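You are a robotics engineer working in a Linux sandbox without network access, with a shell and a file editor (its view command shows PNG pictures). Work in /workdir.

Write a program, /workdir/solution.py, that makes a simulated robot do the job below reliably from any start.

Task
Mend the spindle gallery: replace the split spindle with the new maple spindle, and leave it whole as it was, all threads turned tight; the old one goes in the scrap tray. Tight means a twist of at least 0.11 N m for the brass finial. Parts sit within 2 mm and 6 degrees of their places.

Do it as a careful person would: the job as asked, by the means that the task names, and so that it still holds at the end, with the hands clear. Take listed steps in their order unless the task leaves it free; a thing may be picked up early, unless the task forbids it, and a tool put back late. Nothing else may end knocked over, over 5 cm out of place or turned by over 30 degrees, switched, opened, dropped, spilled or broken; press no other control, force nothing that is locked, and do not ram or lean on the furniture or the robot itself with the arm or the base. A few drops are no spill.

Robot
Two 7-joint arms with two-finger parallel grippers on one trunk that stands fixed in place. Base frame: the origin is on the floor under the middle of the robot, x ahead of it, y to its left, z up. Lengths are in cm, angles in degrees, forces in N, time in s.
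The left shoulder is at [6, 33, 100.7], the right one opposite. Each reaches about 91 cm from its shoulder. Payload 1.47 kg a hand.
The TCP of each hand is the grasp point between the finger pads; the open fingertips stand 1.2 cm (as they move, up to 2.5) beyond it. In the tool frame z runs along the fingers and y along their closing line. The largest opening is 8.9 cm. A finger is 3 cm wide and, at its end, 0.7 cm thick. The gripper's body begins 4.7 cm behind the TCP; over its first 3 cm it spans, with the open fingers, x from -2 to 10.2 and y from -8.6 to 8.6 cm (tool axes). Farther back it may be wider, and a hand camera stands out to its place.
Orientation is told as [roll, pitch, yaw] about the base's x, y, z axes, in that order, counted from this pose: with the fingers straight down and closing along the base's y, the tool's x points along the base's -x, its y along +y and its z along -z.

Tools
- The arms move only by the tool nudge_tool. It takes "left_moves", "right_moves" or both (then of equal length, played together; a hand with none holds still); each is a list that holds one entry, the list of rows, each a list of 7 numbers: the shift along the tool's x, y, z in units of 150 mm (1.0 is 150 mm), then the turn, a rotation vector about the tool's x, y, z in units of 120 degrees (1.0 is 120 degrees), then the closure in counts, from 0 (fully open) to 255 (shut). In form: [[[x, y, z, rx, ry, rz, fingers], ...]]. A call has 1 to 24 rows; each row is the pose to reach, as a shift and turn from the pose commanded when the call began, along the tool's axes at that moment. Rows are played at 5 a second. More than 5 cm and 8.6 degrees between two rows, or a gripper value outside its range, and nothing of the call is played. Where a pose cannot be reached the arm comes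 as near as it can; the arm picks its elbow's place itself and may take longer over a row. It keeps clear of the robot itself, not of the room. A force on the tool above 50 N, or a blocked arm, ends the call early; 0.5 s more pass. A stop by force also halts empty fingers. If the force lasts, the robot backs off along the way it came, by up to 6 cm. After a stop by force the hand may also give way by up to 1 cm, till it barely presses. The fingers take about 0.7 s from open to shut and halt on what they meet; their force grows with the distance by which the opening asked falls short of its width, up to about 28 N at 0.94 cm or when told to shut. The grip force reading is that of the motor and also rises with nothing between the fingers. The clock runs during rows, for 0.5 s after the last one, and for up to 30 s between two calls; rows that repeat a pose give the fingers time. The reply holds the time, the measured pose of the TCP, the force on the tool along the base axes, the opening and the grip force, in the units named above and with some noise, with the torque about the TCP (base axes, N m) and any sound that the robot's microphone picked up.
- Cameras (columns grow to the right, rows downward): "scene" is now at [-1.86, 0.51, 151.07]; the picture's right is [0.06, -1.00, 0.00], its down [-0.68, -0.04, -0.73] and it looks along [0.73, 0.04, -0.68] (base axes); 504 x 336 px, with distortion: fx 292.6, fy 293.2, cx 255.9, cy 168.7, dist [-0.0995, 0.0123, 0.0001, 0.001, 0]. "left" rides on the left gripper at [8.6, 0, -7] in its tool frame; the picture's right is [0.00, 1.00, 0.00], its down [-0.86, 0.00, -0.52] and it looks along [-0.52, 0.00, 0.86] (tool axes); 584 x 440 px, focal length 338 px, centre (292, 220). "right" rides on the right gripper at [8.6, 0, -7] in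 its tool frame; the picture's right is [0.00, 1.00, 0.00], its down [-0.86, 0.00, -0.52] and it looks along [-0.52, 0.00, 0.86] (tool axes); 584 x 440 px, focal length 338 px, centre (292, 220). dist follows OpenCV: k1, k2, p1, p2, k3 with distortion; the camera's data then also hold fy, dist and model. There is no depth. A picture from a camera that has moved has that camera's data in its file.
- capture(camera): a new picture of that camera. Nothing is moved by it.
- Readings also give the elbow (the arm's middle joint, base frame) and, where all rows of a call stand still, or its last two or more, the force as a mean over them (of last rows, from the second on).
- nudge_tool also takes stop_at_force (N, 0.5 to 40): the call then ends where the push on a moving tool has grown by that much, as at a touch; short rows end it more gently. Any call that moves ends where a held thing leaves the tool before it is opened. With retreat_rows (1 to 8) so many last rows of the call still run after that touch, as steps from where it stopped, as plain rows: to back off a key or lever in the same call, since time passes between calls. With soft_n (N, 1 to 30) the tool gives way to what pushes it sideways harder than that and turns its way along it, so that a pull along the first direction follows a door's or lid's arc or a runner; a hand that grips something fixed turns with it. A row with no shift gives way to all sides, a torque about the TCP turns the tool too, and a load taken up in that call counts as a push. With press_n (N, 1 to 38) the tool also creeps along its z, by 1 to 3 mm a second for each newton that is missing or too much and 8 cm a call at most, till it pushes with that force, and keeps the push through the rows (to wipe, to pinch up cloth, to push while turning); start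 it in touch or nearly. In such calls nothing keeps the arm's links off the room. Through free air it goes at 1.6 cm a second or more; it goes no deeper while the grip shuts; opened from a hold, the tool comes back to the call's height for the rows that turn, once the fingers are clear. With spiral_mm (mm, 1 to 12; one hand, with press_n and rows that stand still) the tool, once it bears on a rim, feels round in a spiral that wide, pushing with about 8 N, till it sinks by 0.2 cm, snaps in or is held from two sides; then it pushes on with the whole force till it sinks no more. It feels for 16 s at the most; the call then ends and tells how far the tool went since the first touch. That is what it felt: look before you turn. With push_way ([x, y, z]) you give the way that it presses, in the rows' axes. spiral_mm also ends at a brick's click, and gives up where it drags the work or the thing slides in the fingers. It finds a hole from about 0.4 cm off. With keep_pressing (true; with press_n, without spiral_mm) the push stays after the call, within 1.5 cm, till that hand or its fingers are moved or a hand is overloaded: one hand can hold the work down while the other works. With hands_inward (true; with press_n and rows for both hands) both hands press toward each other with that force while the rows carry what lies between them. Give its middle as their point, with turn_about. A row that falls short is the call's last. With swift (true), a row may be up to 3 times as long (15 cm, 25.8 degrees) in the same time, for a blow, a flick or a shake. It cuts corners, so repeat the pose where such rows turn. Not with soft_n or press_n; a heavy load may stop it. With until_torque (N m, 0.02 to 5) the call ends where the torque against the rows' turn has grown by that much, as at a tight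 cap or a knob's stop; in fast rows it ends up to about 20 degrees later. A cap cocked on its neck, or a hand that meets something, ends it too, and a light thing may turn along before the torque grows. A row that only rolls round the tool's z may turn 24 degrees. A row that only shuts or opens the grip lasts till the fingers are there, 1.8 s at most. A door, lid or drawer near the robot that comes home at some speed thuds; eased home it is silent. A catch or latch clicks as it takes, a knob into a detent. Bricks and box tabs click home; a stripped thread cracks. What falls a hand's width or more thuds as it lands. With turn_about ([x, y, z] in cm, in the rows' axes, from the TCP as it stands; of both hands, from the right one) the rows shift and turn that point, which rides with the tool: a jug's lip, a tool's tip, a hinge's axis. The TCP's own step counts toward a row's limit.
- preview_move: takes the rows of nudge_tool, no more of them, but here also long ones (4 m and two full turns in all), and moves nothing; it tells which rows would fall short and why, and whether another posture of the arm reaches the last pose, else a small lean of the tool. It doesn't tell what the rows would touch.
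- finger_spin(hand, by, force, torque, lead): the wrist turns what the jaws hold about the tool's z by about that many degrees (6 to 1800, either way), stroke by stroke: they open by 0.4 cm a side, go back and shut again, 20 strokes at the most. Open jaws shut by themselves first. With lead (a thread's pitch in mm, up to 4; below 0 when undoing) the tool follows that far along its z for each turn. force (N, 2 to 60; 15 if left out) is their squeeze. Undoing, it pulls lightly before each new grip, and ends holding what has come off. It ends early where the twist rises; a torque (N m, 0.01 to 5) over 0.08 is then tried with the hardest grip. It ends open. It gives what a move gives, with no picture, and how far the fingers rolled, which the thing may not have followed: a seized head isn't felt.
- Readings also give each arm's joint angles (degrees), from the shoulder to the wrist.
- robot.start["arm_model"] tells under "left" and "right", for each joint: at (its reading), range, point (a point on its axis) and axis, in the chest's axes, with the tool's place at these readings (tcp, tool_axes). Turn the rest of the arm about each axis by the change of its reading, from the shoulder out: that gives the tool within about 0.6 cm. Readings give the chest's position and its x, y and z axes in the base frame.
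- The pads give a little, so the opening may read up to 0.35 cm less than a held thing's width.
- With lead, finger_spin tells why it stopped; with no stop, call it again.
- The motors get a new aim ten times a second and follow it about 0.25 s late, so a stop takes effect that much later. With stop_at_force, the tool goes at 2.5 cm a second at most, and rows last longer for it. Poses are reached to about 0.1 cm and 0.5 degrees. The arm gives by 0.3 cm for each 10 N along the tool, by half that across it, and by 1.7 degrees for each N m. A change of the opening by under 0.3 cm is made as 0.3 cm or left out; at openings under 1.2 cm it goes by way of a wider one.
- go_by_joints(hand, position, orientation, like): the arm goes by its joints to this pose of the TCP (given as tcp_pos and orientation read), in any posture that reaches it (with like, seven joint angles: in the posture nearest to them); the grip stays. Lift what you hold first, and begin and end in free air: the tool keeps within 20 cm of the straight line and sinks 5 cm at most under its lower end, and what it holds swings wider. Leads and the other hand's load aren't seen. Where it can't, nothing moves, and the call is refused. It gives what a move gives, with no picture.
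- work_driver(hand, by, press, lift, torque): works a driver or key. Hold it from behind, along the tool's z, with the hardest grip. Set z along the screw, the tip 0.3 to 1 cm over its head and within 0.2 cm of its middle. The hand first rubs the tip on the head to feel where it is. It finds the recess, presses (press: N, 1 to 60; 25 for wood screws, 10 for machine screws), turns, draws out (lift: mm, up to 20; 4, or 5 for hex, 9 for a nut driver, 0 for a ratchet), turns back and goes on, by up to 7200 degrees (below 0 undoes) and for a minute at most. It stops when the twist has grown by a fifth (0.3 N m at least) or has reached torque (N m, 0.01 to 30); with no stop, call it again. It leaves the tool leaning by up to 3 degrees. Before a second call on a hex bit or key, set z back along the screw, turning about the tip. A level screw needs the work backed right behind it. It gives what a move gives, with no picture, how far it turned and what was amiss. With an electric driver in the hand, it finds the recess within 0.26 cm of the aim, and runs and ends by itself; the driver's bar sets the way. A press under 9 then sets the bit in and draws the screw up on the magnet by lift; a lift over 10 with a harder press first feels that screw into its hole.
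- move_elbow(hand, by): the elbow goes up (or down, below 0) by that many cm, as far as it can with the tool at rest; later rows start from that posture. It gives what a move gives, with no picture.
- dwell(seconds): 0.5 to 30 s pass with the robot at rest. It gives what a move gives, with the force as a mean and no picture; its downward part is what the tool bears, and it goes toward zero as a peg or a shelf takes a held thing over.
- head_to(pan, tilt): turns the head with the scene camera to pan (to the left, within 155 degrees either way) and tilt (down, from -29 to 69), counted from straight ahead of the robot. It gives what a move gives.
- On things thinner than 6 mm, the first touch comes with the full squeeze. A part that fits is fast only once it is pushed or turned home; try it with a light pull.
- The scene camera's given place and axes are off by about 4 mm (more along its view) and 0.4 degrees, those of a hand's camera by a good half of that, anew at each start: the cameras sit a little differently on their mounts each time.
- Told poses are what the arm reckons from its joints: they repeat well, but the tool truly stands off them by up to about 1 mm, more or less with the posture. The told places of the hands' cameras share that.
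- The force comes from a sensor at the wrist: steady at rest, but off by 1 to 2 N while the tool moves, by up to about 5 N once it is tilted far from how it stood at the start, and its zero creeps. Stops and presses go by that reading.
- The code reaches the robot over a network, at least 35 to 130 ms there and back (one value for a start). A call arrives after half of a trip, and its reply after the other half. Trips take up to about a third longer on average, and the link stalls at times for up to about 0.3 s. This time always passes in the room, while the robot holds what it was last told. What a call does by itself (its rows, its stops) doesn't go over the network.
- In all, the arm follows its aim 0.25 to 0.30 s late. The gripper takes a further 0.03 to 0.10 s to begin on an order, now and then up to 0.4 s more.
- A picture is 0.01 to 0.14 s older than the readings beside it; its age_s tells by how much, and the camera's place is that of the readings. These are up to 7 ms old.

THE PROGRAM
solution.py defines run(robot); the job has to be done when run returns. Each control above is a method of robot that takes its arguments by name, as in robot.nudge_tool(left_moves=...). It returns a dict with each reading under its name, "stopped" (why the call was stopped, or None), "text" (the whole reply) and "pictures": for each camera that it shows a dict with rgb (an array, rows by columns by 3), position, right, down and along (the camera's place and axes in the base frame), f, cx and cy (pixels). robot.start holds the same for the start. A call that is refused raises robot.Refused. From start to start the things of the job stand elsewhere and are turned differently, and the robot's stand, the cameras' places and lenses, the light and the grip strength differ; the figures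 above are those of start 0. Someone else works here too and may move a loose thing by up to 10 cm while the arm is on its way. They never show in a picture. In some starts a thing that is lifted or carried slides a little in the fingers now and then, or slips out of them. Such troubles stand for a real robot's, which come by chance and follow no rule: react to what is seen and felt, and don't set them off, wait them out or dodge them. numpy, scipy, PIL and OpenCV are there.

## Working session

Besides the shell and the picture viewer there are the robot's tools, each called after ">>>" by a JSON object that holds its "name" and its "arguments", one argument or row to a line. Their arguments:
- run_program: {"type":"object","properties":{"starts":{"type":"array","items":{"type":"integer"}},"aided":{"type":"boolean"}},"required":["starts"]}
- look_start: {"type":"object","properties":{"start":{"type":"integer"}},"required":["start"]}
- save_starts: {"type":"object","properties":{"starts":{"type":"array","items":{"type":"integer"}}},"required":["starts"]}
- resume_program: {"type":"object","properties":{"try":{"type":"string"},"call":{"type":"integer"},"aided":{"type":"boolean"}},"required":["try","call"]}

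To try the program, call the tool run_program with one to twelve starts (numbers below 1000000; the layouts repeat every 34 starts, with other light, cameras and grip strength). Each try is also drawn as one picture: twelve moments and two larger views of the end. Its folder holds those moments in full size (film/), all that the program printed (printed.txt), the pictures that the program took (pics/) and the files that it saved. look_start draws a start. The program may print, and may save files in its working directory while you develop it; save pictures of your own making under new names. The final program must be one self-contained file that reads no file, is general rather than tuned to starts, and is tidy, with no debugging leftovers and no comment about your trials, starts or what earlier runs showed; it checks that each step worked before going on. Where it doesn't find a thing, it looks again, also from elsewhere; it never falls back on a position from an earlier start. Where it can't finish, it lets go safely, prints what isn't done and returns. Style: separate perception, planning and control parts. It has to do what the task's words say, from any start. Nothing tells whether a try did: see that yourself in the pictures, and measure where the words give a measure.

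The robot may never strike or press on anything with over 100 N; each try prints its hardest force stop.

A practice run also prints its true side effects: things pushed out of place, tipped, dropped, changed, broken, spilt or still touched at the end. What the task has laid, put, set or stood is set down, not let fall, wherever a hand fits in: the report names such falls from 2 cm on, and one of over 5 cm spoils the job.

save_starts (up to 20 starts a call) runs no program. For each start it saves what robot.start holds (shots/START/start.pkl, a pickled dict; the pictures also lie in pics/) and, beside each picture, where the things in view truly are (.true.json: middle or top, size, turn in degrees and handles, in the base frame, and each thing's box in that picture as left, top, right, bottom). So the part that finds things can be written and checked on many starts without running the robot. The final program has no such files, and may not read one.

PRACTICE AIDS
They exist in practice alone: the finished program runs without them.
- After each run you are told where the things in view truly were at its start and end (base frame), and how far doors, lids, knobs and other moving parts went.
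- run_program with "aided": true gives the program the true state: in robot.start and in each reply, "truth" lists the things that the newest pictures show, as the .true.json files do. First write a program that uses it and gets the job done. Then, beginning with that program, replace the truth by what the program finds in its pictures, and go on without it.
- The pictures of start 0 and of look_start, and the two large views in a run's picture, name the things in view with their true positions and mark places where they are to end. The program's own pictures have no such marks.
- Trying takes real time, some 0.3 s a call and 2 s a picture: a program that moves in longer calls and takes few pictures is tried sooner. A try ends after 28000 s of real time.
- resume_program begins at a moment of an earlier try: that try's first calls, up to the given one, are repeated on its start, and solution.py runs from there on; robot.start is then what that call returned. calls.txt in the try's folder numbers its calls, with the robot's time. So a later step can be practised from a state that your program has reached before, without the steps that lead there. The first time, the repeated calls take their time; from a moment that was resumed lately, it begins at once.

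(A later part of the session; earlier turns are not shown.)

```bash
cd /workdir && cat src/world.py src/parts.py src/log.py src/hem.py src/inject.py src/loop.py
```

```text
class Kind(NamedTuple):
    """What a sort of part is like."""
    shape: Body
    axis: int       # the index of its long axis
    sink: float     # how deep it goes into or over its seat
    pulls: tuple    # the stretches by which it comes off there, each with the force that it may take
    rests: tuple    # the axes with which it can lie or stand on the bench,
    slopes: tuple   # and the slopes at which it may lean on something
    lean: float     # the lean of the tool that it is best taken with
    neck: float     # how far over its middle it is taken when it stands,
    depth: float    # and how far the fingers then reach below that
    spots: tuple    # how far from its middle it can be taken when it lies, the best first

    @property
    def length(self):
        """From its middle to its farthest end."""
        return np.abs(self.shape.cloud()).max()


LYING = turn("y", 90)
NUDGES = ((0.12, 0), (-0.12, 0), (0, 0.2), (0, -0.2))
RAILS = Kind(RAIL, axis=0, sink=2.3, pulls=((1.2, 3), (1.2, 3)), rests=(np.eye(3), turn("x", 90)), slopes=(2, 5, 9),
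             lean=25, neck=0, depth=0, spots=(2.6, 0, -2.6, 5.5, -5.5))
FINIALS = Kind(FINIAL, axis=2, sink=THREAD + FINIAL_BORE, pulls=((FINIAL_BORE, 3), (0.7, 1.6)),
               rests=(np.eye(3), LYING, turn("y", 126)), slopes=(), lean=0, neck=0, depth=1.3, spots=(0,))
SPINDLES = Kind(SPINDLE, axis=2, sink=0.9, pulls=((1.0, 3),), rests=(LYING, np.eye(3)), slopes=(8, 16, 26, 38),
                lean=0, neck=2.6, depth=2.5, spots=(3.2, -3.2, 0))


class Part:
    """A part of the job, which is "seated", "loose", "held" or "lost".

    `seat` is its place in the gallery and `parking` where it is best set down, both in the gallery's
    axes. `body` is where it was last seen.
    """

    def __init__(self, name, kind, seat, parking=(0, 12)):
        self.name, self.kind, self.tone, self.parking = name, kind, golden, parking
        self.seat, self.body, self.state, self.tight = kind.shape.at(seat), None, "seated", False


class World:
    """Where the things of the job are."""

    def __init__(self, base):
        self.rail = Part("rail", RAILS, (0, 0, RAIL_SEAT), (46, 12))
        self.finials = [Part("right finial", FINIALS, (STUDS[0], 0, FINIAL_SEAT), (-17, 12)),
                        Part("left finial", FINIALS, (STUDS[1], 0, FINIAL_SEAT), (33, 2))]
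        self.spindles = [Part("maple spindle", SPINDLES, (x, 0, SPINDLE_SEAT)) for x in SOCKETS]
        self.parts = [self.rail, *self.finials, *self.spindles]
        self.base = self.plinth = self.holder = self.tray = self.split = self.spare = self.chart = None
        self.move_base(base)

    @property
    def bench(self):
        return self.base.p[2]

    def move_base(self, base):
        self.base, self.plinth = base, PLINTH.riding(base)
        for part in self.seated():
            part.body = part.seat.riding(base)

    def add_spare(self, body, split):
        """Note the new spindle, which stands as `body` in its holder and is to take the seat of `split`."""
        self.split, split.name, split.tone = split, "split spindle", dark_brown
        self.spare = self.spindles[self.spindles.index(split)] = Part("new spindle", SPINDLES, split.seat.p)
        self.spare.body, self.spare.state = body, "loose"
        self.parts.append(self.spare)
        self.holder = HOLDER.at(body.p - UP * SPARE_SEAT, self.base.R)

    def seat(self, part):
        part.body, part.state = part.seat.riding(self.base), "seated"

    def clutter(self, body):
        """The share of the bench under `body` that was not seen to be bare."""
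        cells = (body.cloud() - self.chart.grid[0, 0])[:, None, 1::-1] / self.chart.step
        return 1 - float(sample(self.chart.level(self.bench), cells).mean())

    def seated(self):
        return [part for part in self.parts if part.state == "seated"]

    def gallery(self):
        return [self.base, *(part.body for part in self.seated())]

    def bodies(self, *without):
        """Everything that is known to stand somewhere."""
        parts = [part.body for part in self.parts if part.state in ("seated", "loose")]
        return [body for body in (self.base, self.plinth, self.holder, self.tray, *parts)
                if body and all(body is not other for other in without)]


def standing(body, kind):
    return abs(body.R[2, kind.axis]) > 0.75


def resting(shape, R, floor):
    """`shape` with the axes `R`, standing on `floor` over the origin."""
    body = shape.at(np.zeros(3), R)
    return body.at(UP * (floor - body.cloud()[:, 2].min()))


def mark_of(result):
    return result[1]


def pixels_for(views, body, length):
    return length * views[0].focal[0] / min(np.linalg.norm(view.eye - body.p) for view in views)


def find_gallery(views, middle, half, yaws):
    """The base of the assembled gallery within `half` of `middle`, or None."""
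    poses = [World(BASE.at(UP * BENCH_HEIGHT, turn("z", yaw))).gallery() for yaw in yaws]
    heights = BENCH_HEIGHT + np.array([BASE_TOP - 0.1, SPINDLE_SEAT, RAIL_SEAT, FINIAL_SEAT])
    score, base = Map(views, golden, middle, half, 0.5).search(poses, heights, 1.5, 1)[0]
    guess = World(base)
    base, found = fit(views, guess.gallery(), (1, 1, 0, 0, 0, 3), [guess.plinth], pixels_for(views, base, 0.7))
    return base if score > 0.2 and found > 0.5 else None


def calibrate(views, world, camera):
    """Correct the camera's mount and the gallery's place by views of it from several sides."""
    guess = World(fit(views, world.gallery(), (1, 1, 0, 0, 0, 1), [world.plinth], 22)[0])
    base, found = fit(views, guess.gallery(), (0.5, 0.5, 0.12, 0, 0, 1), [guess.plinth], 12, mount=camera.mount)
    if found < 0.55:
        camera.mount[:] = 0
        return False
    camera.base = base
    world.move_base(base)
    return True


def find_tray(views, world):
    known, slab = world.bodies(world.tray), Body([block(14, 8, 0, 2)])
    poses = [[slab.at(UP * world.bench, turn("z", yaw))] for yaw in range(0, 180, 6)]
    chart = Map(views, steel_blue, world.base.p, (36, 52), 0.5, known)
    score, place = chart.search(poses, [world.bench + 1.2], 1.5, 1)[0]
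    guesses = [TRAY.at((x, y, 0)).riding(place) for x, y in product((-0.7, 0, 0.7), repeat=2)]
    tray, found = max((fit(views, [guess], (1, 1, 0, 0, 0, 4), known, pixels_for(views, place, 0.5))
                       for guess in guesses), key=mark_of)
    return tray if score > 0.35 and found > 0.3 else None


def find_spare(views, world):
    """The maple spindle that stands upright beside the gallery, or None."""
    known, upright = world.bodies(), SPINDLE.at(UP * (world.bench + SPARE_SEAT))
    chart = Map(views, golden, world.base.p, (30, 45), 0.25, known)
    for _, body in chart.search([[upright]], world.bench + np.array([2.0, 3.5, 5, 6.5, 8.2]), 0.8, 3):
        body, found = fit(views, [body], (0.5, 0.5, 0, 0, 0, 0), known)
        if found > 0.45 and share(views, body, golden, known) > 0.6:
            return body
    return None


def find_split(views, world):
    """The one dark spindle in the row, or None."""
    glows = [share(views, part.body, glow, world.bodies(part.body)) for part in world.spindles]
    darkest, second, *_ = np.argsort(glows)
    return world.spindles[darkest] if glows[darkest] < glows[second] - 0.35 else None


def take_stock(views, world):
    """Note the tray, the new spindle, the split one and where the bench is bare. False if one does not show."""
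    world.tray = find_tray(views, world)
    spare, split = find_spare(views, world), find_split(views, world)
    if not (world.tray and spare and split):
        return False
    world.add_spare(spare, split)
    world.chart = Map(views, bare, world.base.p, (36, 70), 0.5, world.bodies())
    return True


def see_base(view, world, load=()):
    """Follow the gallery's base, which has some play in its plinth."""
    world.move_base(view.camera.base)
    group = [world.base, *(part.body for part in world.seated() if part.kind is SPINDLES)]
    base, found = fit([view], group, (0.3, 0.3, 0, 0, 0, 0.5), [*world.bodies(*group), *load], 7)
    if found > 0.4 and np.linalg.norm(base.p - world.base.p) < 0.5:
        world.move_base(base)


def holes_show(views, rail, places, others=()):
    """Whether the rail's top shows holes at `places` along it; None where none of them is in view."""
    spots = rail.point([(x + aside, 0, 0.7) for aside in (0, -1.1, 1.1) for x in places])
    depths = []
    for view in views:
        if unit(view.eye - rail.p) @ rail.R[:, 2] > 0.25:
            shown = view.sees(spots + 0.05 * rail.R[:, 2], [rail, *others]).reshape(3, -1).all(axis=0)
            hole, *beside = sample(glow(view), view.project(spots).reshape(3, -1, 2))
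            depths += list((np.minimum(*beside) - hole)[shown])
    return bool(np.median(depths) > 0.3) if depths else None


def right_way_up(views, rail):
    """`rail`, turned over if the sockets for the spindles show that to be how it lies."""
    over = rail.at(rail.p, rail.R @ turn("x", 180))
    return over if holes_show(views, rail, SOCKETS) or holes_show(views, over, SOCKETS) is False else rail


def in_sight(views, world, part):
    """Whether enough of a part can show in one of `views` to judge by."""
    return any(view.sees(part.body.cloud(), world.bodies(part.body)).mean() > 0.3 for view in views)


def match_part(views, world, part, body, slack, bias=1.0):
    """Fit `part` where `body` stands, within about `slack`. Gives the body and a mark from 0 to 1.

    It is taken to be higher, lower or tipped only if that fits better by `bias`.
    """
    known = world.bodies(part.body)
    reach = np.clip(pixels_for(views, body, slack), 3, 14)
    swing = np.degrees(slack / part.kind.length) + 1
    body, found = fit(views, [body], (slack, slack, 0.03, 0, 0, swing), known, reach)
    free, better = fit(views, [body], (slack, slack, 0.5, 5, 5, swing), known, reach)
    if better > found + bias and free.cloud()[:, 2].min() > world.bench - 0.25:
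        body, found = free, better
    if part.kind is RAILS and holes_show(views, body, STUDS, known) is False:
        found /= 3
    return body, found * min(1.0, share(views, body, part.tone, known) / 0.6)


def leaning(body, kind, slope):
    """A lying `body` with one end raised, so that it has `slope`."""
    axis = body.R[:, kind.axis]
    raised = resting(kind.shape, rotation(np.cross(axis, UP) * slope) @ body.R, body.cloud()[:, 2].min())
    return raised.at(raised.p + body.p * [1, 1, 0])


def seek_part(views, world, part, radius):
    """Search within `radius` of a part's last place, and the seats that it may have fallen into.

    Gives the best match and its mark.
    """
    kind = part.kind
    half = max(radius, kind.length + radius / 2) + 4
    chart = Map(views, part.tone, part.body.p, (half, half), 0.25, world.bodies(world.tray))
    seat = part.seat.riding(world.base)
    guesses, propped = [seat.at(seat.p + UP * kind.sink * k) for k in (0, 0.5, 1)], []
    if kind is SPINDLES:
        guesses.append(SPINDLE.at(world.holder.p + UP * SPARE_SEAT))
    for R in kind.rests:
        lowest = resting(kind.shape, R, world.bench)
        upright, height = standing(lowest, kind), lowest.p[2] - world.bench
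        yaws = [0] if upright else range(0, 360, 15) if kind is FINIALS else range(0, 180, 3 if kind is RAILS else 12)
        poses = [[lowest.at(lowest.p, turn("z", yaw) @ R)] for yaw in yaws]
        for score, body in chart.search(poses, world.bench + height * np.array([0.5, 1, 1.4]), 0.9, 4):
            if (np.abs(world.tray.local(body.p)[:2]) < [7, 4]).all():
                body = body.at(body.p + UP * TRAY_FLOOR)
            if score > 0.15:
                step = 30 if kind is FINIALS and not upright else 360
                guesses += [body.at(body.p, turn("z", yaw) @ body.R) for yaw in range(0, 360, step)]
                propped += [leaning(body, kind, way * slope) for slope in kind.slopes * (not upright) for way in (1, -1)]

    def best_of(bodies, bias):
        for keep in (5, 1):
            matches = [match_part(views, world, part, body, 0.5, bias) for body in bodies]
            matches = sorted(((body, mark * (1 - chart.spill(body))) for body, mark in matches), key=mark_of)
            bodies = [body for body, _ in matches[-keep:]]
        return matches[-1]

    body, mark = best_of(guesses, 0.2)
    if propped:
        other, better = best_of(propped, 0)
        if better > mark + 0.05:
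            body, mark = other, better
    return right_way_up(views, body) if kind is RAILS else body, mark


def tilted(hold, angle, slide=0.0):
    """`hold`, turned between the pads by `angle` and shifted by `slide`."""
    R = turn("y", angle)
    return hold.at(PADS + R @ (hold.p - PADS) + slide, R @ hold.R)


def see_hold(view, world, part, tool, holds):
    """How `part` lies in the fingers, in the tool's axes, or None. `holds` are the ways in which it lay before."""
    known, hold = world.bodies(), holds[-1]
    freedom = (0.3, 0.15, 0.5, 0, 3, 0.5 if part.kind is RAILS else 0)

    def match(guess, reach):
        return fit([view], [guess.riding(tool)], freedom, known, reach, tool.R)

    best, most = max((match(guess, 6) for guess in holds), key=mark_of)
    if most < 0.7:
        best, most = max(((best, most), *(match(hold.at(hold.p + (x, 0, z)), 4) for x, z in NUDGES)), key=mark_of)
    if most < 0.65:
        tilts, least = (0,) if part.kind is FINIALS else (0, -10, 10, -22, 22), max(most + 0.15, 0.6)
        for way, slide, tilt in product((0, -30, 30, -60), (0.4, 0.8, 1.2, 1.7, 2.3), tilts):
            slid, found = match(tilted(hold, tilt, turn("y", way) @ UP * slide), 7)
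            if found - abs(tilt) / 400 > least:
                best, most, least = slid, found, found - abs(tilt) / 400
    return best.within(tool) if most > 0.45 else None


# --------------------------------------------------------------------------------------
# The shapes of the parts and of the hands
# --------------------------------------------------------------------------------------

def both_ends(profile):
    return [(-z, r) for z, r in profile[:0:-1]] + profile


# The gallery's axes: x along it, y toward the robot, z up from the bench.
BENCH_HEIGHT = 80.0
STUDS, SOCKETS = (-12.8, 12.8), (-8.5, -4.25, 0.0, 4.25, 8.5)
BASE_TOP, STUD_TOP, TRAY_FLOOR = 2.6, 11.9, 0.4
SPINDLE_SEAT, RAIL_SEAT, FINIAL_SEAT, SPARE_SEAT = 6.1, 10.3, 12.6, 5.1
FINIAL_FOOT, FINIAL_BORE, THREAD, PITCH = 1.6, 0.3, 0.6, 0.1

POST = [(2.6, 1.2), (3.2, 1.2), (3.8, 0.7), (6.1, 1.1), (8.4, 0.7), (9.0, 1.2), (9.6, 1.2)]
STUD = [(9.6, 0.3), (STUD_TOP - 0.1, 0.3), (STUD_TOP, 0.22)]
BASE = Body([block(30, 7, 0.6, BASE_TOP)] + [Solid(profile, (x, 0)) for profile in (POST, STUD) for x in STUDS])
PLINTH = Body([block(33, 10, 0, 1.25)])
HOLDER = Body([block(5, 5, 0, 1.3)])
TRAY = Body([block(14.6, 8.6, 0, TRAY_FLOOR)] + [block(14.6, 0.3, 0, 2.4, (0, y)) for y in (-4.2, 4.2)]
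            + [block(0.3, 8.6, 0, 2.4, (x, 0)) for x in (-7.2, 7.2)])
RAIL = Body([block(29.2, 2.6, -0.7, 0.7)] + [disc(0.42, z, (x, 0)) for x in STUDS for z in (-0.7, 0.7)])
SPINDLE = Body([Solid(both_ends([(0, 0.6), (0.5, 0.62), (2.2, 0.4), (2.46, 0.55), (2.68, 0.45), (2.92, 0.65),
                                 (3.5, 0.65), (3.51, 0.37), (4.15, 0.37), (4.4, 0.22)]))])
FINIAL = Body([Solid([(-FINIAL_FOOT, 0.95), (-1.33, 0.95), (-1.17, 0.67), (-0.9, 0.67), (-0.56, 1.11),
                      (0.52, 1.11), (0.8, 0.92), (1.0, 0.56), (1.07, 0.33), (1.55, 0.38), (1.87, 0.02)])])

TIP, PAD_HALF, PADS = 2.52, 1.5, np.array([0, 0, 1.3])
LENS, SIGHT = np.array([8.6, 0, -7]), np.array([-0.52, 0, 0.86])
HOUSING = [block(6.2, 10.6, -16, -4.7), block(11, 11, -30, -16), block(3.8, 2.8, -9.9, -6.3, (8.8, 0)),
           block(4, 1.2, -13, -8, (5, 0)), block(3.6, 4, -11.5, -7.4, (-4.7, 0))]


@lru_cache
def fingers(width):
    """The two fingers with their links at an opening, in the tool's axes."""
    tip = np.interp(width, [3.2, 4.3, 6.5, 8.9], [TIP, 2.42, 2.0, 1.25])
    spread = np.interp(width, [0, 4.3, 8.9], [5.2, 6.9, 8.6]) - width / 2
    pieces = [(3, 0, 0.7, 1.1, 0), (3, 0, 1.35, 4, 1.1), (2.6, 0, 1.8, 7.5, 4), (1.5, 1.8, 3.3, 8, 4.7),
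              (1.5, 3.3, spread, 9, 5.7)]
    return Body([block(wide, outer - inner, tip - back, tip - front, (0, side * (width + inner + outer) / 2))
                 for side in (-1, 1) for wide, inner, outer, back, front in pieces])


def hand_shape(width):
    return Body(fingers(round(width, 1)).solids + HOUSING)


# ---- development only ----
import pickle, sys, time, traceback
np.set_printoptions(precision=2, suppress=True, linewidth=200)
LOG, TRACE, STATE = [], open('trace.txt', 'w'), {'t': 0, 'n': 0, 'truth': []}
def tr(*a): print('%4d %4.0f' % (STATE['n'], STATE['t']), *a, file=TRACE); TRACE.flush()
class Spy:
    def __init__(s, r): s.r, s.start, s.Refused = r, r.start, r.Refused
    def __getattr__(s, name):
        f = getattr(s.r, name)
        def call(**kw):
            r = f(**kw); STATE['n'] += 1; STATE['t'] = r.get('time_s', STATE['t'])
            STATE['live'] = r.get('truth', [])
            if name == 'capture': STATE['truth'] = r.get('truth', [])
            for l in r['text'].split('\n'):
                if 'sound' in l or 'heard' in l or 'thud' in l or 'crack' in l: tr('SOUND', l)
            if r.get('stopped'): tr('STOP', r['stopped'][:90])
            if name == 'preview_move' and 'short' in r['text']: tr('PREVIEW', r['text'][:150])
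            return r
        return call
NAMES = {'rail': 'gallery rail', 'left finial': 'brass finial', 'right finial': 'brass finial', 'new spindle': 'new maple spindle'}
def err(part, body):
    if body is None: return None
    c = [t for t in STATE['truth'] if t['name'] == NAMES.get(part.name, part.name) and 'centre' in t]
    if not c: return 'at %s' % body.p
    p = body.p + (0.12 * body.R[:, 2] if part.kind is FINIALS else 0)
    t = min(c, key=lambda t: np.linalg.norm(p - t['centre']))
    return 'err %s tilt %.0f/%s' % (p - t['centre'], np.degrees(np.arccos(np.clip(body.R[2, 2], -1, 1))), t['tilt'])
def ps(p): return '%s y%.0f l%.1f' % (p.p, p.yaw, p.lean)
def wrapf(owner, name, after=None, before=None):
    f = owner[name] if isinstance(owner, dict) else getattr(owner, name)
    def g(*a, **k):
        if before: before(*a, **k)
        r = f(*a, **k)
        if after: after(r, *a, **k)
        return r
    owner.__setitem__(name, g) if isinstance(owner, dict) else setattr(owner, name, g)
def pr(b): return None if b is None else (b.p, b.R)
def keep(view, job, *a, **k):
    w = job.world; pic = dict(view.picture); pic['rgb'] = cv2.imencode('.png', pic['rgb'])[1]
    tag = '/'.join(f.name for f in traceback.extract_stack()[-7:-2] if f.name not in ('g', 'call', '<lambda>', '<listcomp>', 'run', 'real_run'))
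    cam = 'scene' if 'dist' in pic and np.any(pic['dist']) else job.hand.side
    LOG.append(dict(tag=tag, n=STATE['n'], cam=cam, pic=pic, truth=STATE['truth'], tool=pr(job.hand.tool), width=job.hand.width, hold=pr(job.hold), load=job.load and job.load.name,
        mount=job.cameras[cam].mount.copy(), cast=job.cameras[cam].cast,
        world=w and dict(base=pr(w.base), tray=pr(w.tray), holder=pr(w.holder), parts=[(p.name, p.state, pr(p.body), p.seat.p) for p in w.parts])))
    tr('  pic', len(LOG) - 1, tag)
G_ = globals()
wrapf(Arms, 'look', keep); wrapf(Arms, 'look_from_head', keep)
wrapf(G_, 'match_part', lambda r, v, w, part, b, s, bias=0: tr('  match', part.name, 'mark %.2f moved' % r[1], r[0].p - b.p, err(part, r[0])) if sys._getframe(2).f_code.co_name == 'sight' else None)
wrapf(G_, 'see_hold', lambda r, v, w, part, tool, hs: tr('  hold', part.name, r and (r.p - hs[-1].p), err(part, (r or hs[-1]).riding(tool))))
wrapf(G_, 'seek_part', lambda r, v, w, part, rad: tr('  seek', part.name, rad, 'mark %.2f' % r[1], w.base.local(r[0].p), err(part, r[0])))
wrapf(G_, 'calibrate', lambda r, v, w, c: tr('  cal', r, c.mount, w.base.p, '%.2f' % bearing(w.base.R[:, 0])))
wrapf(G_, 'see_base', lambda r, v, w, l=(): l and tr('  seat', w.base.p, '%.2f' % bearing(w.base.R[:, 0])))
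def fin(r, s, t, a, h):
    c = [x for x in STATE.get('live', []) if x['name'] == 'brass finial']
    if c: STATE.setdefault('fin', []).append('%.2f/%.2f/%.1f' % (s.hand.pose.p[2], s.hand.tool.p[2], min(c, key=lambda x: np.linalg.norm(x['centre'] - t.centre))['centre'][2]))
wrapf(Job, 'regrip', fin)
wrapf(Job, 'unscrew', lambda r, s, f: tr('  unscrewed', *STATE.pop('fin', [])[::-1][:30:3][::-1]))
wrapf(G_, 'plan_grasp', lambda r, w, goal, *a: tr('grasp', goal.part.name, type(goal).__name__, r and (r.side, ps(r.pose), round(r.opening, 1))))
wrapf(Job, 'drag', before=lambda s, part, side, a, b: tr('DRAG', part.name, s.world.base.local(part.body.p), ps(a), b.p - a.p))
wrapf(Job, 'bring', before=lambda s, part, goal: tr('BRING', part.name, goal.__name__, part.state))
wrapf(Job, 'set_down', before=lambda s, goal, t, g: tr('set_down', t.p, ps(g.pose)))
wrapf(Job, 'insert', before=lambda s, goal, t, g: tr('insert', t.p, ps(g.pose)))
wrapf(Job, 'thread_takes', lambda r, s, z: tr('  thread takes', r))
wrapf(Job, 'note', before=lambda s, part, m: tr('MISHAP', part.name, m, ps(s.hand.pose), s.hand.width))
wrapf(Arms, 'let_go', before=lambda s, o, st: tr('  let go', s.hold.riding(s.hand.tool).p, st))
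_feel = Hand.feel_down
def feel(s, by, limit):
    z0, p0, rows, w = s.wrench(), s.pose, [], s.wrench
    def wr():
        r = w(); rows.append(np.r_[s.pose.p - p0.p, s.pose.yaw - p0.yaw, r - z0]); return r
    s.wrench = wr
    try: _feel(s, by, limit)
    finally: del s.wrench
    for r in rows:
        if np.abs(r[4:7]).max() > 0.8 or np.abs(r[7:]).max() > 0.08 or r is rows[-1]: tr('     ', r)
Hand.feel_down = feel
_draw = Arms.draw_off
def draw_off(s, zero):
    h = s.hand; rows, p = [], h.play
    def play(*a, **k):
        r = p(*a, **k); rows.append(h.read('ft_force')[2] - zero[2]); return r
    h.play = play
    try: r = _draw(s, zero)
    finally: del h.play
    tr('  draw', s.load.name, sys._getframe(1).f_code.co_name, r, np.array(rows).round(1)); return r
Arms.draw_off = draw_off
real_run = run
def run(robot):
    t = time.process_time()
    try: real_run(Spy(robot))
    finally:
        tr('cpu %.0f' % (time.process_time() - t)); pickle.dump(LOG, open('log.pkl', 'wb'))

# ---- development only: push parts against the plinth, then recover ----
def shove(s, part, x, R, y_end):
    w = s.world
    s.bring(part, lambda w, p: Bench(w, p, R, (x, 12)))
    b = w.base.local(part.body.p); half = np.ptp(w.base.local(part.body.cloud())[:, 1]) / 2
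    hand = s.use('left'); hand.shut()
    a = Pose(w.base.point((b[0], b[1] + half + 1.6, 0.25 + TIP)), 270)
    s.travel(a.raised(4)); hand.line(a, stop_at_force=5); part.state = 'lost'
    try: hand.line(Pose(w.base.point((b[0], 5.03 + 2 * half + 0.7, 0.25 + TIP)), 270), 0.4)
    except Mishap as m: tr('shove', m)
    hand.line(hand.pose.shifted(w.base.R[:, 1] * 2.5)); hand.line(hand.pose.raised(5))
    part.body = part.body.at(w.base.point((b[0], 6.5, b[2])))
def cycle(s):
    w = s.world; rng = np.random.default_rng()
    for f in w.finials: s.bring(f, parking)
    def trial(part, R, goal):
        tr('BRING trial', part.name)
        try:
            shove(s, part, rng.uniform(-8, 8) if part.kind is not RAILS else rng.uniform(-1, 4), R, 0); s.bring(part, goal); tr('RECOVERED')
        except (Trouble, Mishap) as t: tr('MISHAP FAILED', t); s.back_off()
    trial(w.rail, [np.eye(3), turn('z', 180)], parking)
    trial(w.finials[1], [LYING, turn('z', 180) @ LYING], parking)
    trial(w.split, [turn('z', y) @ turn('y', k) for y in (0, 180) for k in (90, 62, 118)], Tray)
    trial(w.spare, [turn('z', y) @ turn('y', k) for y in (0, 180) for k in (90, 62, 118)], Seat)
Job.steps = lambda s: [('survey', s.survey), ('cycle', lambda: cycle(s))]
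Job.note = lambda s, part, m: tr('MISHAP', part.name, m, ps(s.hand.pose), s.hand.width)
_find = Job.find
def find2(s, part):
    try: _find(s, part)
    finally:
        c = [t for t in STATE['truth'] if t['name'] == NAMES.get(part.name, part.name) and 'centre' in t]
        tr('TRUE', *[(s.world.base.local(np.array(t['centre'])).round(1), t['tilt'], t['yaw']) for t in c])
Job.find = find2

# ---- development only: drops at random moments of a carry ----
INJ = dict(left=None, load=None, count=0, job=None, rng=None)
CHANCE, MOST, ONLY = 0.6, 3, ('split spindle', 'new spindle')
_play, _init = Hand.play, Arms.__init__
def init(s, robot):
    _init(s, robot); INJ['job'] = s
    INJ['rng'] = np.random.default_rng(int(robot.start['pictures']['scene']['rgb'].astype(int).sum()))
Arms.__init__ = init
def play(s, poses, **o):
    job, rng = INJ['job'], INJ['rng']
    if job.load is not INJ['load']:
        INJ['load'], INJ['left'] = job.load, None
        if job.load and INJ['count'] < MOST and (ONLY is None or job.load.name in ONLY) and rng.random() < CHANCE: INJ['left'] = rng.uniform(1.5, 48)
    if job.load and INJ['left'] is not None and s.closure == SHUT:
        prev = s.pose
        for k, p in enumerate(poses):
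            INJ['left'] -= np.linalg.norm(p.p - prev.p); prev = p
            if INJ['left'] < 0:
                INJ['left'] = None; INJ['count'] += 1
                k0 = max(k - 2, 0); m = s.moves(poses[k0:k + 1]) if False else None
                if k0: _play(s, poses[:k0], **o)
                rows = poses[k0:k + 2]; m = s.moves(rows); wide = int((WIDEST - s.width - 0.8) * 30.4)
                for r in m[s.side + '_moves'][0][k - k0:]: r[6] = wide
                s.reply = s.robot.nudge_tool(**m); s.take_measured_pose()
                try: _play(s, [s.pose] * 2)
                except Mishap: pass
                tr('DROP', job.load.name, job.world.base.local(job.hold.riding(s.tool).p))
                raise Mishap('dropped')
    return _play(s, poses, **o)
Hand.play = play

# ---- development only: repeated drops over the gallery ----
CHANCE = 0
WHICH = ['finial', 'rail', 'spindle']
def cycle(s):
    w, rng = s.world, INJ['rng']; which = WHICH[int(rng.integers(len(WHICH)))]; print('cycle', which)
    for f in w.finials: s.bring(f, parking)
    if which != 'finial': s.bring(w.rail, parking)
    if which == 'spindle': s.scrap(); s.bring(w.spare, Seat)
    for k in range(7):
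        part = {'finial': w.finials[k % 2], 'rail': w.rail, 'spindle': w.spare}[which]; goal = Seat(w, part)
        try:
            s.take(part, choose_grasp(w, [goal], s.hand.side, [])); s.check_hold()
            target, grasp = goal.placement(Room(w), s.hand.side, s.hold)
            s.hover(target, grasp, goal.sink + HEADROOM); s.hand.play([s.hand.pose])
            INJ['left'] = rng.uniform(0.5, 8); tr('BRING trial', k)
            s.travel(in_front(w, s.hand.pose))
        except Mishap: s.back_off()
        s.bring(part, Seat if which == 'spindle' else parking); tr('RECOVERED')
Job.steps = lambda s: [('survey', s.survey), ('cycle', lambda: cycle(s))]
Job.note = lambda s, part, m: tr('MISHAP', part.name, m, ps(s.hand.pose), s.hand.width)
_find = Job.find
def find2(s, part):
    try: _find(s, part)
    finally:
        c = [t for t in STATE['truth'] if t['name'] == NAMES.get(part.name, part.name) and 'centre' in t]
        tr('TRUE', *[(s.world.base.local(np.array(t['centre'])).round(1), t['tilt'], t['yaw']) for t in c])
Job.find = find2
```

```bash
cd /workdir && cat src/geometry.py src/shapes.py src/view.py; cat an.py sh.py rp.py; ls runs/041_start226 runs/041_start226/pics | head -40
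```

```text
"""Mend the spindle gallery: swap the split spindle for the new one and screw the rail down again.

Lengths are in cm, angles in degrees, forces in N and torques in N m, all in the base frame.
"""
from functools import cached_property, lru_cache
from itertools import islice, product
from typing import NamedTuple

import cv2
import numpy as np
from scipy.spatial.transform import Rotation


class Trouble(Exception):
    """The job cannot go on."""


class Mishap(Exception):
    """A step went wrong in a way that a new look and a new try may mend."""


class Blocked(Mishap):
    """The hand cannot get to where it was meant to go."""


# --------------------------------------------------------------------------------------
# Geometry
# --------------------------------------------------------------------------------------

UP = np.array([0.0, 0.0, 1.0])
FINGERS_DOWN = np.diag([-1.0, 1.0, -1.0])


def rotation(vector):
    """The turn about `vector` by its length in degrees."""
    return cv2.Rodrigues(np.radians(np.asarray(vector, float)))[0]


def turn(axis, degrees):
    return rotation(np.eye(3)["xyz".index(axis)] * degrees)


def wrap(degrees, period=360.0):
    return (degrees + period / 2) % period - period / 2


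def bearing(vector):
    return float(np.degrees(np.arctan2(vector[1], vector[0])))


def unit(vector):
    return vector / np.maximum(np.linalg.norm(vector, axis=-1, keepdims=True), 1e-9)


class Pose:
    """A tool pose: fingers down, leaned about their closing line, then turned about the vertical."""

    def __init__(self, p, yaw, lean=0.0):
        self.p, self.yaw, self.lean = np.array(p, float), float(yaw), float(lean)
        self.R = turn("z", yaw) @ turn("y", lean) @ FINGERS_DOWN

    @classmethod
    def placing(cls, local, point, yaw, lean):
        """The pose that brings `local`, a point in the tool's axes, to `point`."""
        return cls(point - cls(point, yaw, lean).R @ local, yaw, lean)

    def shifted(self, shift):
        return Pose(self.p + shift, self.yaw, self.lean)

    def raised(self, by):
        return self.shifted(UP * by)

    def at_height(self, z):
        return self.raised(z - self.p[2])

    def toward(self, other, part):
        return Pose(self.p + part * (other.p - self.p), self.yaw + part * (other.yaw - self.yaw),
                    self.lean + part * (other.lean - self.lean))

    def swung(self, centre, angle):
        """This pose turned about the vertical through `centre`."""
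        return Pose(centre + turn("z", angle) @ (self.p - centre), self.yaw + angle, self.lean)

    def steps(self, goal, length, angle):
        """Poses on the straight way to `goal`, at most `length` and `angle` apart."""
        count = max(np.linalg.norm(goal.p - self.p) / length,
                    np.hypot(goal.yaw - self.yaw, goal.lean - self.lean) / angle, 1)
        return [self.toward(goal, part) for part in np.linspace(0, 1, int(np.ceil(count)) + 1)[1:]]


class Solid:
    """A solid about the z axis: turned to `profile` (height, radius), or square-cut with `half` sides."""

    def __init__(self, profile, at=(0, 0), half=None):
        self.heights, self.radii = np.array(profile, float).T
        self.at, self.half = np.array([*at, 0.0]), half
        if half is None:
            angles = np.linspace(0, 2 * np.pi, 28, endpoint=False)
            ring = np.c_[np.cos(angles), np.sin(angles)]
        else:
            ring = np.array([[1, 1], [-1, 1], [-1, -1], [1, -1]]) * half
        self.rings = np.array([[(*(r * corner), z) for corner in ring] for z, r in profile]) + self.at
        self.low, self.high = self.rings.min(axis=(0, 1)), self.rings.max(axis=(0, 1))

    @cached_property
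    def edges(self):
        """Short pieces of all edges: middle, direction and the normals of the two faces that meet."""
        ends = self.rings[[0, -1]] * [0, 0, 1] + self.at
        grid = np.concatenate([ends[:1], self.rings, ends[1:]])
        beside = np.roll(grid, -1, axis=1)
        faces = unit(np.cross(beside[1:] - grid[:-1], grid[1:] - beside[:-1]))
        rims = np.stack([grid[1:-1], beside[1:-1], faces[:-1], faces[1:]], axis=2)
        ribs = np.stack([grid[1:-2], grid[2:-1], faces[1:-1], np.roll(faces, 1, axis=1)[1:-1]], axis=2)
        pieces = []
        for start, end, one, other in [*rims.reshape(-1, 4, 3), *ribs.reshape(-1, 4, 3)]:
            count = int(np.ceil(np.linalg.norm(end - start) / (0.2 if self.half is None else 0.4)))
            pieces += [(start + (end - start) * (k + 0.5) / count, (end - start) / count, one, other)
                       for k in range(count)]
        return np.array(pieces)

    @cached_property
    def cloud(self):
        """Points on the surface, a few millimetres apart."""
        points = np.concatenate([self.rings.reshape(-1, 3), self.edges[:, 0]])
        return points[np.unique((points / 0.45).round(), axis=0, return_index=True)[1]]

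    def holds(self, points, margin):
        result = np.all((points > self.low - margin) & (points < self.high + margin), axis=-1)
        if self.half is None:
            x, y, z = (points[result] - self.at).T
            result[result] = np.hypot(x, y) < np.interp(z, self.heights, self.radii) + margin
        return result


def block(length, width, bottom, top, at=(0, 0)):
    return Solid([(bottom, 1), (top, 1)], at, (length / 2, width / 2))


def disc(radius, height, at=(0, 0)):
    return Solid([(height - 0.005, radius), (height + 0.005, radius)], at)


class Body:
    """Solids that are fixed to each other, at a place `p` with axes `R`."""

    def __init__(self, solids, p=(0, 0, 0), R=np.eye(3)):
        self.solids, self.p, self.R = solids, np.array(p, float), R

    def at(self, p, R=None):
        return Body(self.solids, p, self.R if R is None else R)

    def within(self, frame):
        """This body in the axes of `frame`."""
        return self.at((self.p - frame.p) @ frame.R, frame.R.T @ self.R)

    def riding(self, frame):
        """This body, given in the axes of `frame`, in those that `frame` is given in."""
        return self.at(frame.p + frame.R @ self.p, frame.R @ self.R)

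    def point(self, local):
        return np.asarray(local, float) @ self.R.T + self.p

    def local(self, points):
        return (points - self.p) @ self.R

    def cloud(self):
        return self.point(np.concatenate([solid.cloud for solid in self.solids]))

    def holds(self, points, margin=0.0):
        local = self.local(points)
        return np.any([solid.holds(local, margin) for solid in self.solids], axis=0)

    def outline(self, eye):
        """The pieces of edge that may show from `eye`: middles, directions and outward normals."""
        middle, along, one, other = np.concatenate([s.edges for s in self.solids]).transpose(1, 0, 2)
        sight = self.local(eye) - middle
        first, second = (one * sight).sum(1) > 0, (other * sight).sum(1) > 0
        shows = (first != second) | (first & second & ((one * other).sum(1) < 0.5))
        return self.point(middle[shows]), along[shows] @ self.R.T, unit(one + other)[shows] @ self.R.T


# --------------------------------------------------------------------------------------
# Perception
# --------------------------------------------------------------------------------------

COLOUR_AXES = np.array([[0.33, 0.33, 0.33], [0.7, 0, -0.7], [-0.7, 1.4, -0.7]], np.float32)
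MOUNT_FREEDOM = (0.2, 0.2, 0.3, 0.2, 0.2, 0.2)


def sample(image, pixels):
    pixels = np.asarray(pixels, np.float32)
    return cv2.remap(image, pixels[..., 0], pixels[..., 1], cv2.INTER_LINEAR, borderMode=cv2.BORDER_REPLICATE)


def ramp(values, low, high):
    return np.clip((values - low) / (high - low), 0, 1)


class Camera:
    """What has been learned of a camera: how it sits on its mount, how warm it shows the bench, and
    where it first saw the gallery's base. Each arm reckons its place a little differently."""

    def __init__(self):
        self.mount, self.cast, self.base = np.zeros(6), None, None


class View:
    """A picture with its camera. `hand` is the body of the fingers that stand in it."""

    def __init__(self, picture, camera, hand=None):
        self.picture, self.camera = picture, camera
        self.rgb = cv2.GaussianBlur(picture["rgb"].astype(np.float32), (0, 0), 0.6)
        self.size = np.array(self.rgb.shape[1::-1])
        self.given_axes = np.array([picture[k] for k in ("right", "down", "along")], float).T
        self.focal = np.array([picture["f"], picture.get("fy", picture["f"])])
        self.centre = np.array([picture["cx"], picture["cy"]]) - 0.5
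        self.bend = picture.get("dist", (0, 0))[:2]
        self.clear = 1 - self.cover([hand] if hand else [], 5)
        self.clear[:2] = self.clear[-2:] = self.clear[:, :2] = self.clear[:, -2:] = 0
        light, warmth = self.rgb.mean(axis=2), np.log((self.rgb[..., 0] + 10) / (self.rgb[..., 2] + 10))
        if camera.cast is None:
            camera.cast = np.percentile(warmth[light > np.median(light)], 35)
        self.warmth, self.light = warmth - np.float32(camera.cast), light / np.float32(np.percentile(light, 80))

    @property
    def eye(self):
        return self.picture["position"] + self.given_axes @ self.camera.mount[:3]

    def project(self, points):
        local = (points - self.eye) @ self.given_axes @ rotation(self.camera.mount[3:])
        flat = local[..., :2] / np.maximum(local[..., 2:], 0.01)
        r2 = np.minimum((flat ** 2).sum(-1, keepdims=True), 3)
        return flat * (1 + self.bend[0] * r2 + self.bend[1] * r2 ** 2) * self.focal + self.centre

    def cover(self, bodies, margin=0):
        """The mask of the pixels that `bodies` cover."""
        mask = np.zeros(self.rgb.shape[:2], np.uint8)
        for body in bodies:
            for solid in body.solids:
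                rings = np.clip(self.project(body.point(solid.rings)), -3000, 3000).round().astype(np.int32)
                for pair in zip(rings, rings[1:]):
                    cv2.fillConvexPoly(mask, cv2.convexHull(np.concatenate(pair)), 1)
        return cv2.dilate(mask, np.ones((2 * margin + 1,) * 2, np.uint8))

    def sees(self, points, bodies):
        """Which of `points` are in the picture and hidden neither by `bodies` nor by the fingers."""
        columns, rows = np.clip(self.project(points), 0, self.size - 1).round().astype(int).T
        seen = self.clear[rows, columns] > 0
        sight = self.eye - points[seen]
        steps = np.r_[0.06, np.arange(0.15, 3, 0.15), np.arange(3, 10, 0.35), np.arange(10, 26, 0.8)]
        steps = np.minimum(steps, np.linalg.norm(sight, axis=1, keepdims=True))
        path = points[seen, None] + unit(sight)[:, None] * steps[..., None]
        hidden = np.zeros(len(path), bool)
        for body in bodies:
            hidden[~hidden] = body.holds(path[~hidden]).any(axis=1)
        seen[seen] = ~hidden
        return seen


def golden(view):
    """How much each pixel looks like maple or brass."""
    return ramp(view.warmth, 0.5, 0.72)


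def dark_brown(view):
    return ramp(view.warmth, 0.1, 0.25) * ramp(view.light, 0.5, 0.38)


def steel_blue(view):
    return ramp(view.warmth, -0.06, -0.16) * ramp(view.light, 0.12, 0.2)


def bare(view):
    return ramp(np.abs(view.warmth), 0.35, 0.25) * ramp(view.light, 0.5, 0.62)


def glow(view):
    """High on light, warm wood; low on dark wood and in holes."""
    return view.warmth + np.log(view.light + 0.01)


def share(views, body, tone, others=()):
    """The mean of `tone` over what shows of `body`; 0 where next to nothing of it shows."""
    local = body.local(body.cloud())
    size = np.ptp(local, axis=0)
    core, values = body.point(local * (1 - 0.45 * size.min() / size)), [np.zeros(3)]
    for view in views:
        shown = view.sees(core, others)
        if shown.any():
            values.append(sample(tone(view), view.project(core[shown])[:, None])[:, 0])
    return float(np.concatenate(values).mean())


class Edges:
    """The outline of some bodies in a view, kept in the axes of the first."""

    def __init__(self, view, bodies, others):
        middle, along, outward = map(np.concatenate, zip(*(body.outline(view.eye) for body in bodies)))
        seen = view.sees(middle + 0.03 * outward, [*bodies, *others])
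        middle, along = middle[seen], along[seen]
        run = view.project(middle + along / 2) - view.project(middle - along / 2)
        self.view, self.local = view, bodies[0].local(middle)
        self.normal = unit(run[:, ::-1] * [1, -1])
        self.length = np.minimum(np.linalg.norm(run, axis=1), 6)
        self.target = self.strength = None

    def match(self, body, reach):
        """Take the strongest edge in the picture across each piece, within about `reach` pixels."""
        pixels = self.view.project(body.point(self.local))
        steps = np.arange(-2 * reach - 2, 2 * reach + 2.1, 0.5)
        across = pixels[:, None] + steps[:, None] * self.normal[:, None]
        aside = self.normal[:, None, ::-1] * [1.3, -1.3]
        colours = sum(sample(self.view.rgb, across + k * aside) for k in (-1, 0, 1)) / 3
        change = np.linalg.norm((colours[:, 3:] - colours[:, :-3]) @ COLOUR_AXES.T, axis=2)
        change /= colours.mean(axis=(1, 2))[:, None] + 40
        offsets = (steps[4:-1] + steps[1:-4]) / 2
        before, here, after = change[:, :-2], change[:, 1:-1], change[:, 2:]
        strength = here / (here + 0.08) * ((here >= before) & (here > after))
        pick = np.arange(len(here)), np.argmax(strength * np.exp(-0.5 * (offsets / reach) ** 2), axis=1)
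        bend = np.minimum(before[pick] - 2 * here[pick] + after[pick], -1e-6)
        offset = offsets[pick[1]] + np.clip(0.25 * (before[pick] - after[pick]) / bend, -0.25, 0.25)
        self.target, self.strength = pixels + offset[:, None] * self.normal, strength[pick]

    def misses(self, body):
        return ((self.view.project(body.point(self.local)) - self.target) * self.normal).sum(1)


def fit(views, bodies, freedom, others=(), reach=6, axes=np.eye(3), mount=None):
    """Move `bodies` as one till their outlines lie on the edges in `views`.

    `freedom` tells how far they may be off, as shifts along and turns about `axes`, and `reach`
    how many pixels that may be. A `mount` that is given is corrected as well. Gives the first
    body as it was moved and the share of the outline that was found.
    """
    scale = np.r_[freedom, MOUNT_FREEDOM if mount is not None else np.zeros(6)]
    free, x = np.flatnonzero(scale), np.zeros(12)
    mount = np.zeros(6) if mount is None else mount
    first, lead = mount.copy(), bodies[0]

    def moved(x):
        step = x * scale
        mount[:] = first + step[6:]
        return lead.at(lead.p + axes @ step[:3], rotation(axes @ step[3:6]) @ lead.R)

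    def misses(x):
        now = moved(x)
        return np.concatenate([edges.misses(now) for edges in outlines])

    for stage, pixels in enumerate(np.geomspace(reach, 1.5, 6)):
        now = moved(x)
        if stage % 2 == 0:
            group = [body.within(lead).riding(now) for body in bodies]
            outlines = [edges for edges in (Edges(view, group, others) for view in views) if len(edges.local)]
            if not outlines:
                return now, 0.0
        for edges in outlines:
            edges.match(now, pixels)
        length = np.concatenate([edges.length for edges in outlines])
        strength = np.concatenate([edges.strength for edges in outlines])
        miss, step, width = misses(x), np.zeros(len(free)), 0.4 * pixels
        slopes = np.array([(misses(x + 0.01 * np.eye(12)[k]) - miss) / 0.01 for k in free]).T
        for _ in range(6):
            weight = length / 6 * (strength * width / (width ** 2 + (miss + slopes @ step) ** 2)) ** 2
            step = -np.linalg.solve(slopes.T @ (slopes * weight[:, None]) + np.eye(len(free)),
                                    slopes.T @ (weight * miss) + x[free])
        x[free] += step
    found = length * ramp(strength, 0.12, 0.5) * np.exp(-0.5 * misses(x) ** 2)
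    return moved(x), float(found.sum() / (length.sum() + 10))


class Map:
    """A grid over the bench about `middle`, on which a tone is seen from above."""

    def __init__(self, views, tone, middle, half, step, known=()):
        self.step = step
        xs, ys = (c + np.arange(-h, h + step / 2, step) for c, h in zip(middle, half))
        self.grid = np.stack(np.meshgrid(xs, ys, [0.0], indexing="ij"), axis=-1)[:, :, 0]
        self.layers = [(view, tone(view), (view.clear * (1 - view.cover(known, 2))).astype(np.float32))
                       for view in views]
        self.levels = {}

    def level(self, z):
        if z not in self.levels:
            total, count = 0, 0
            for view, tone, shown in self.layers:
                pixels = view.project(self.grid + UP * z)
                weight = sample(shown, pixels)
                total, count = total + weight * sample(tone, pixels), count + weight
            self.levels[z] = total / np.maximum(count, 1)
        return self.levels[z]

    def match(self, bodies, heights, rim):
        """For each place: how well cuts through `bodies` at `heights` fill with the tone, and
        how free of it they are within `rim` around. The bodies stand about x = y = 0."""
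        radius = max(np.abs(body.cloud()[:, :2]).max() for body in bodies) + 1.5 * rim
        ticks = np.arange(-int(radius / self.step), int(radius / self.step) + 1) * self.step
        patch = np.stack(np.meshgrid(ticks, ticks, [0.0], indexing="ij"), axis=-1)[:, :, 0]
        score = 0
        for z in heights:
            inside = np.any([body.holds(patch + UP * z, 0.01) for body in bodies], axis=0)
            gap = cv2.distanceTransform((~inside).astype(np.uint8), cv2.DIST_L2, 3) * self.step
            around = (gap > 0.4 * rim) & (gap < 1.4 * rim)
            kernel = inside / max(inside.sum(), 1) - around / max(around.sum(), 1)
            score += cv2.filter2D(self.level(round(z, 1)), -1, kernel, borderType=cv2.BORDER_CONSTANT)
        return score / len(heights)

    def spill(self, body):
        """The mean of the tone just around `body`, where nothing known stands."""
        total, count = 0, 50
        for view, tone, shown in self.layers:
            rim = int(np.clip(0.2 * view.focal[0] / np.linalg.norm(view.eye - body.p), 2, 5))
            ring = (view.cover([body], 3 * rim) - view.cover([body], rim)) * shown
            total, count = total + (tone * ring).sum(), count + ring.sum()
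        return total / count

    def search(self, poses, heights, rim, count):
        """The `count` best places, each as its score and the lead body of one of the groups in `poses`."""
        scores = np.array([self.match(group, heights, rim) for group in poses])
        best, found = scores.max(axis=0), []
        for _ in range(count):
            cell = np.unravel_index(best.argmax(), best.shape)
            lead = poses[scores[(slice(None), *cell)].argmax()][0]
            found.append((float(best[cell]), lead.at(lead.p + self.grid[cell])))
            best[np.linalg.norm(self.grid - self.grid[cell], axis=2) < 3] = -1
        return found
"""an.py RUNPREFIX : short account of the traces"""
import sys,glob,re,numpy as np
for d in sorted(glob.glob('runs/%s*'%sys.argv[1])):
    try: L=open(d+'/trace.txt').read().split('\n')
    except OSError: continue
    print('==',d[5:],L[-2]); ins=0
    for l in L:
        m=re.search(r'err \[(.*?)\]',l); e=np.abs(np.array(m.group(1).split(),float)) if m else np.zeros(3)
        k=re.search(r'mark ([\d.]+)',l); t=re.search(r'tilt (\d+)/(\d+)',l)
        if 'insert [' in l or 'BRING' in l: ins=0
        if ' seat [' in l: ins+=1
        bad=any(w in l for w in('MISHAP','SOUND','PREVIEW','cal False','thread takes False','DRAG','DROP')) or ('STOP' in l and 'torque' not in l and 'left the' not in l) or (' seek ' in l and 'split' not in l) \
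            or e[:2].max()>0.24 or e[2]>0.35 or (k and float(k.group(1))<0.5) or (t and abs(int(t.group(1))-int(t.group(2)))>3) or (' seat [' in l and ins>1) or ('hold' in l and 'None' in l)
        if bad: print(l[:150])
"""sh.py RUNDIR n n n ... -> pics/a.png montage of the run's own pictures"""
import sys,glob,cv2,numpy as np
d=sys.argv[1]; ims=[]
for n in sys.argv[2:]:
    f=glob.glob('runs/%s/pics/%03d_*.png'%(d,int(n)))[0]; im=cv2.resize(cv2.imread(f),(438,330),interpolation=cv2.INTER_AREA)
    cv2.putText(im,n,(5,20),0,0.7,(0,255,0),2); ims.append(im)
while len(ims)%3: ims.append(0*ims[0])
cv2.imwrite('pics/a.png',np.vstack([np.hstack(ims[i:i+3]) for i in range(0,len(ims),3)]))
from dev import *
src('geometry','shapes','parts','view','world','plan'); from dev import *
def entry(r,i): return load(r)[i]
def rview(e):
    c=Camera(); c.mount=e['mount'].copy(); c.cast=e['cast']; pic=dict(e['pic']); pic['rgb']=cv2.imdecode(pic['rgb'],1)
    return View(pic,c,None if e['cam']=='scene' else rtool(e))
def rtool(e): return fingers(round(e['width'],1)).at(*e['tool'])
def rworld(e):
    s=e['world']; w=World(BASE.at(*s['base'])); w.tray=s['tray'] and TRAY.at(*s['tray'])
    P=s['parts']
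    if len(P)>8: w.add_spare(SPINDLE.at(*P[8][2]),[p for p,q in zip(w.parts,P) if q[0]=='split spindle'][0]); w.holder=HOLDER.at(*s['holder'])
    for p,q in zip(w.parts,P): p.state=q[1]; p.body=p.kind.shape.at(*q[2])
    w.clutter=lambda b:0
    return w
def part_of(w,name): return [p for p in w.parts if p.name==name][0]
def show(items,name='a'):
    ims=[]
    for e,extra in items:
        v=rview(e); ims.append(lab(draw(v,extra,1) if extra else v.picture['rgb'],'%d %s'%(e['n'],e['tag'][-30:])))
    sheet(ims,name=name)
if __name__=='__main__':
    L=load(sys.argv[1]); show([(L[int(i)],[]) for i in sys.argv[2:]])
runs/041_start226:
calls.txt
film
film.png
log.pkl
pics
printed.txt
solution.py
trace.txt

runs/041_start226/pics:
000_left.json
000_left.png
000_right.json
000_right.png
000_scene.json
000_scene.png
006_scene.json
006_scene.png
010_left.json
010_left.png
016_left.json
016_left.png
019_left.json
019_left.png
023_left.json
023_left.png
028_left.json
028_left.png
036_right.json
036_right.png
041_right.json
041_right.png
045_right.json
045_right.png
048_right.json
048_right.png
054_right.json
054_right.png
131_right.json
```

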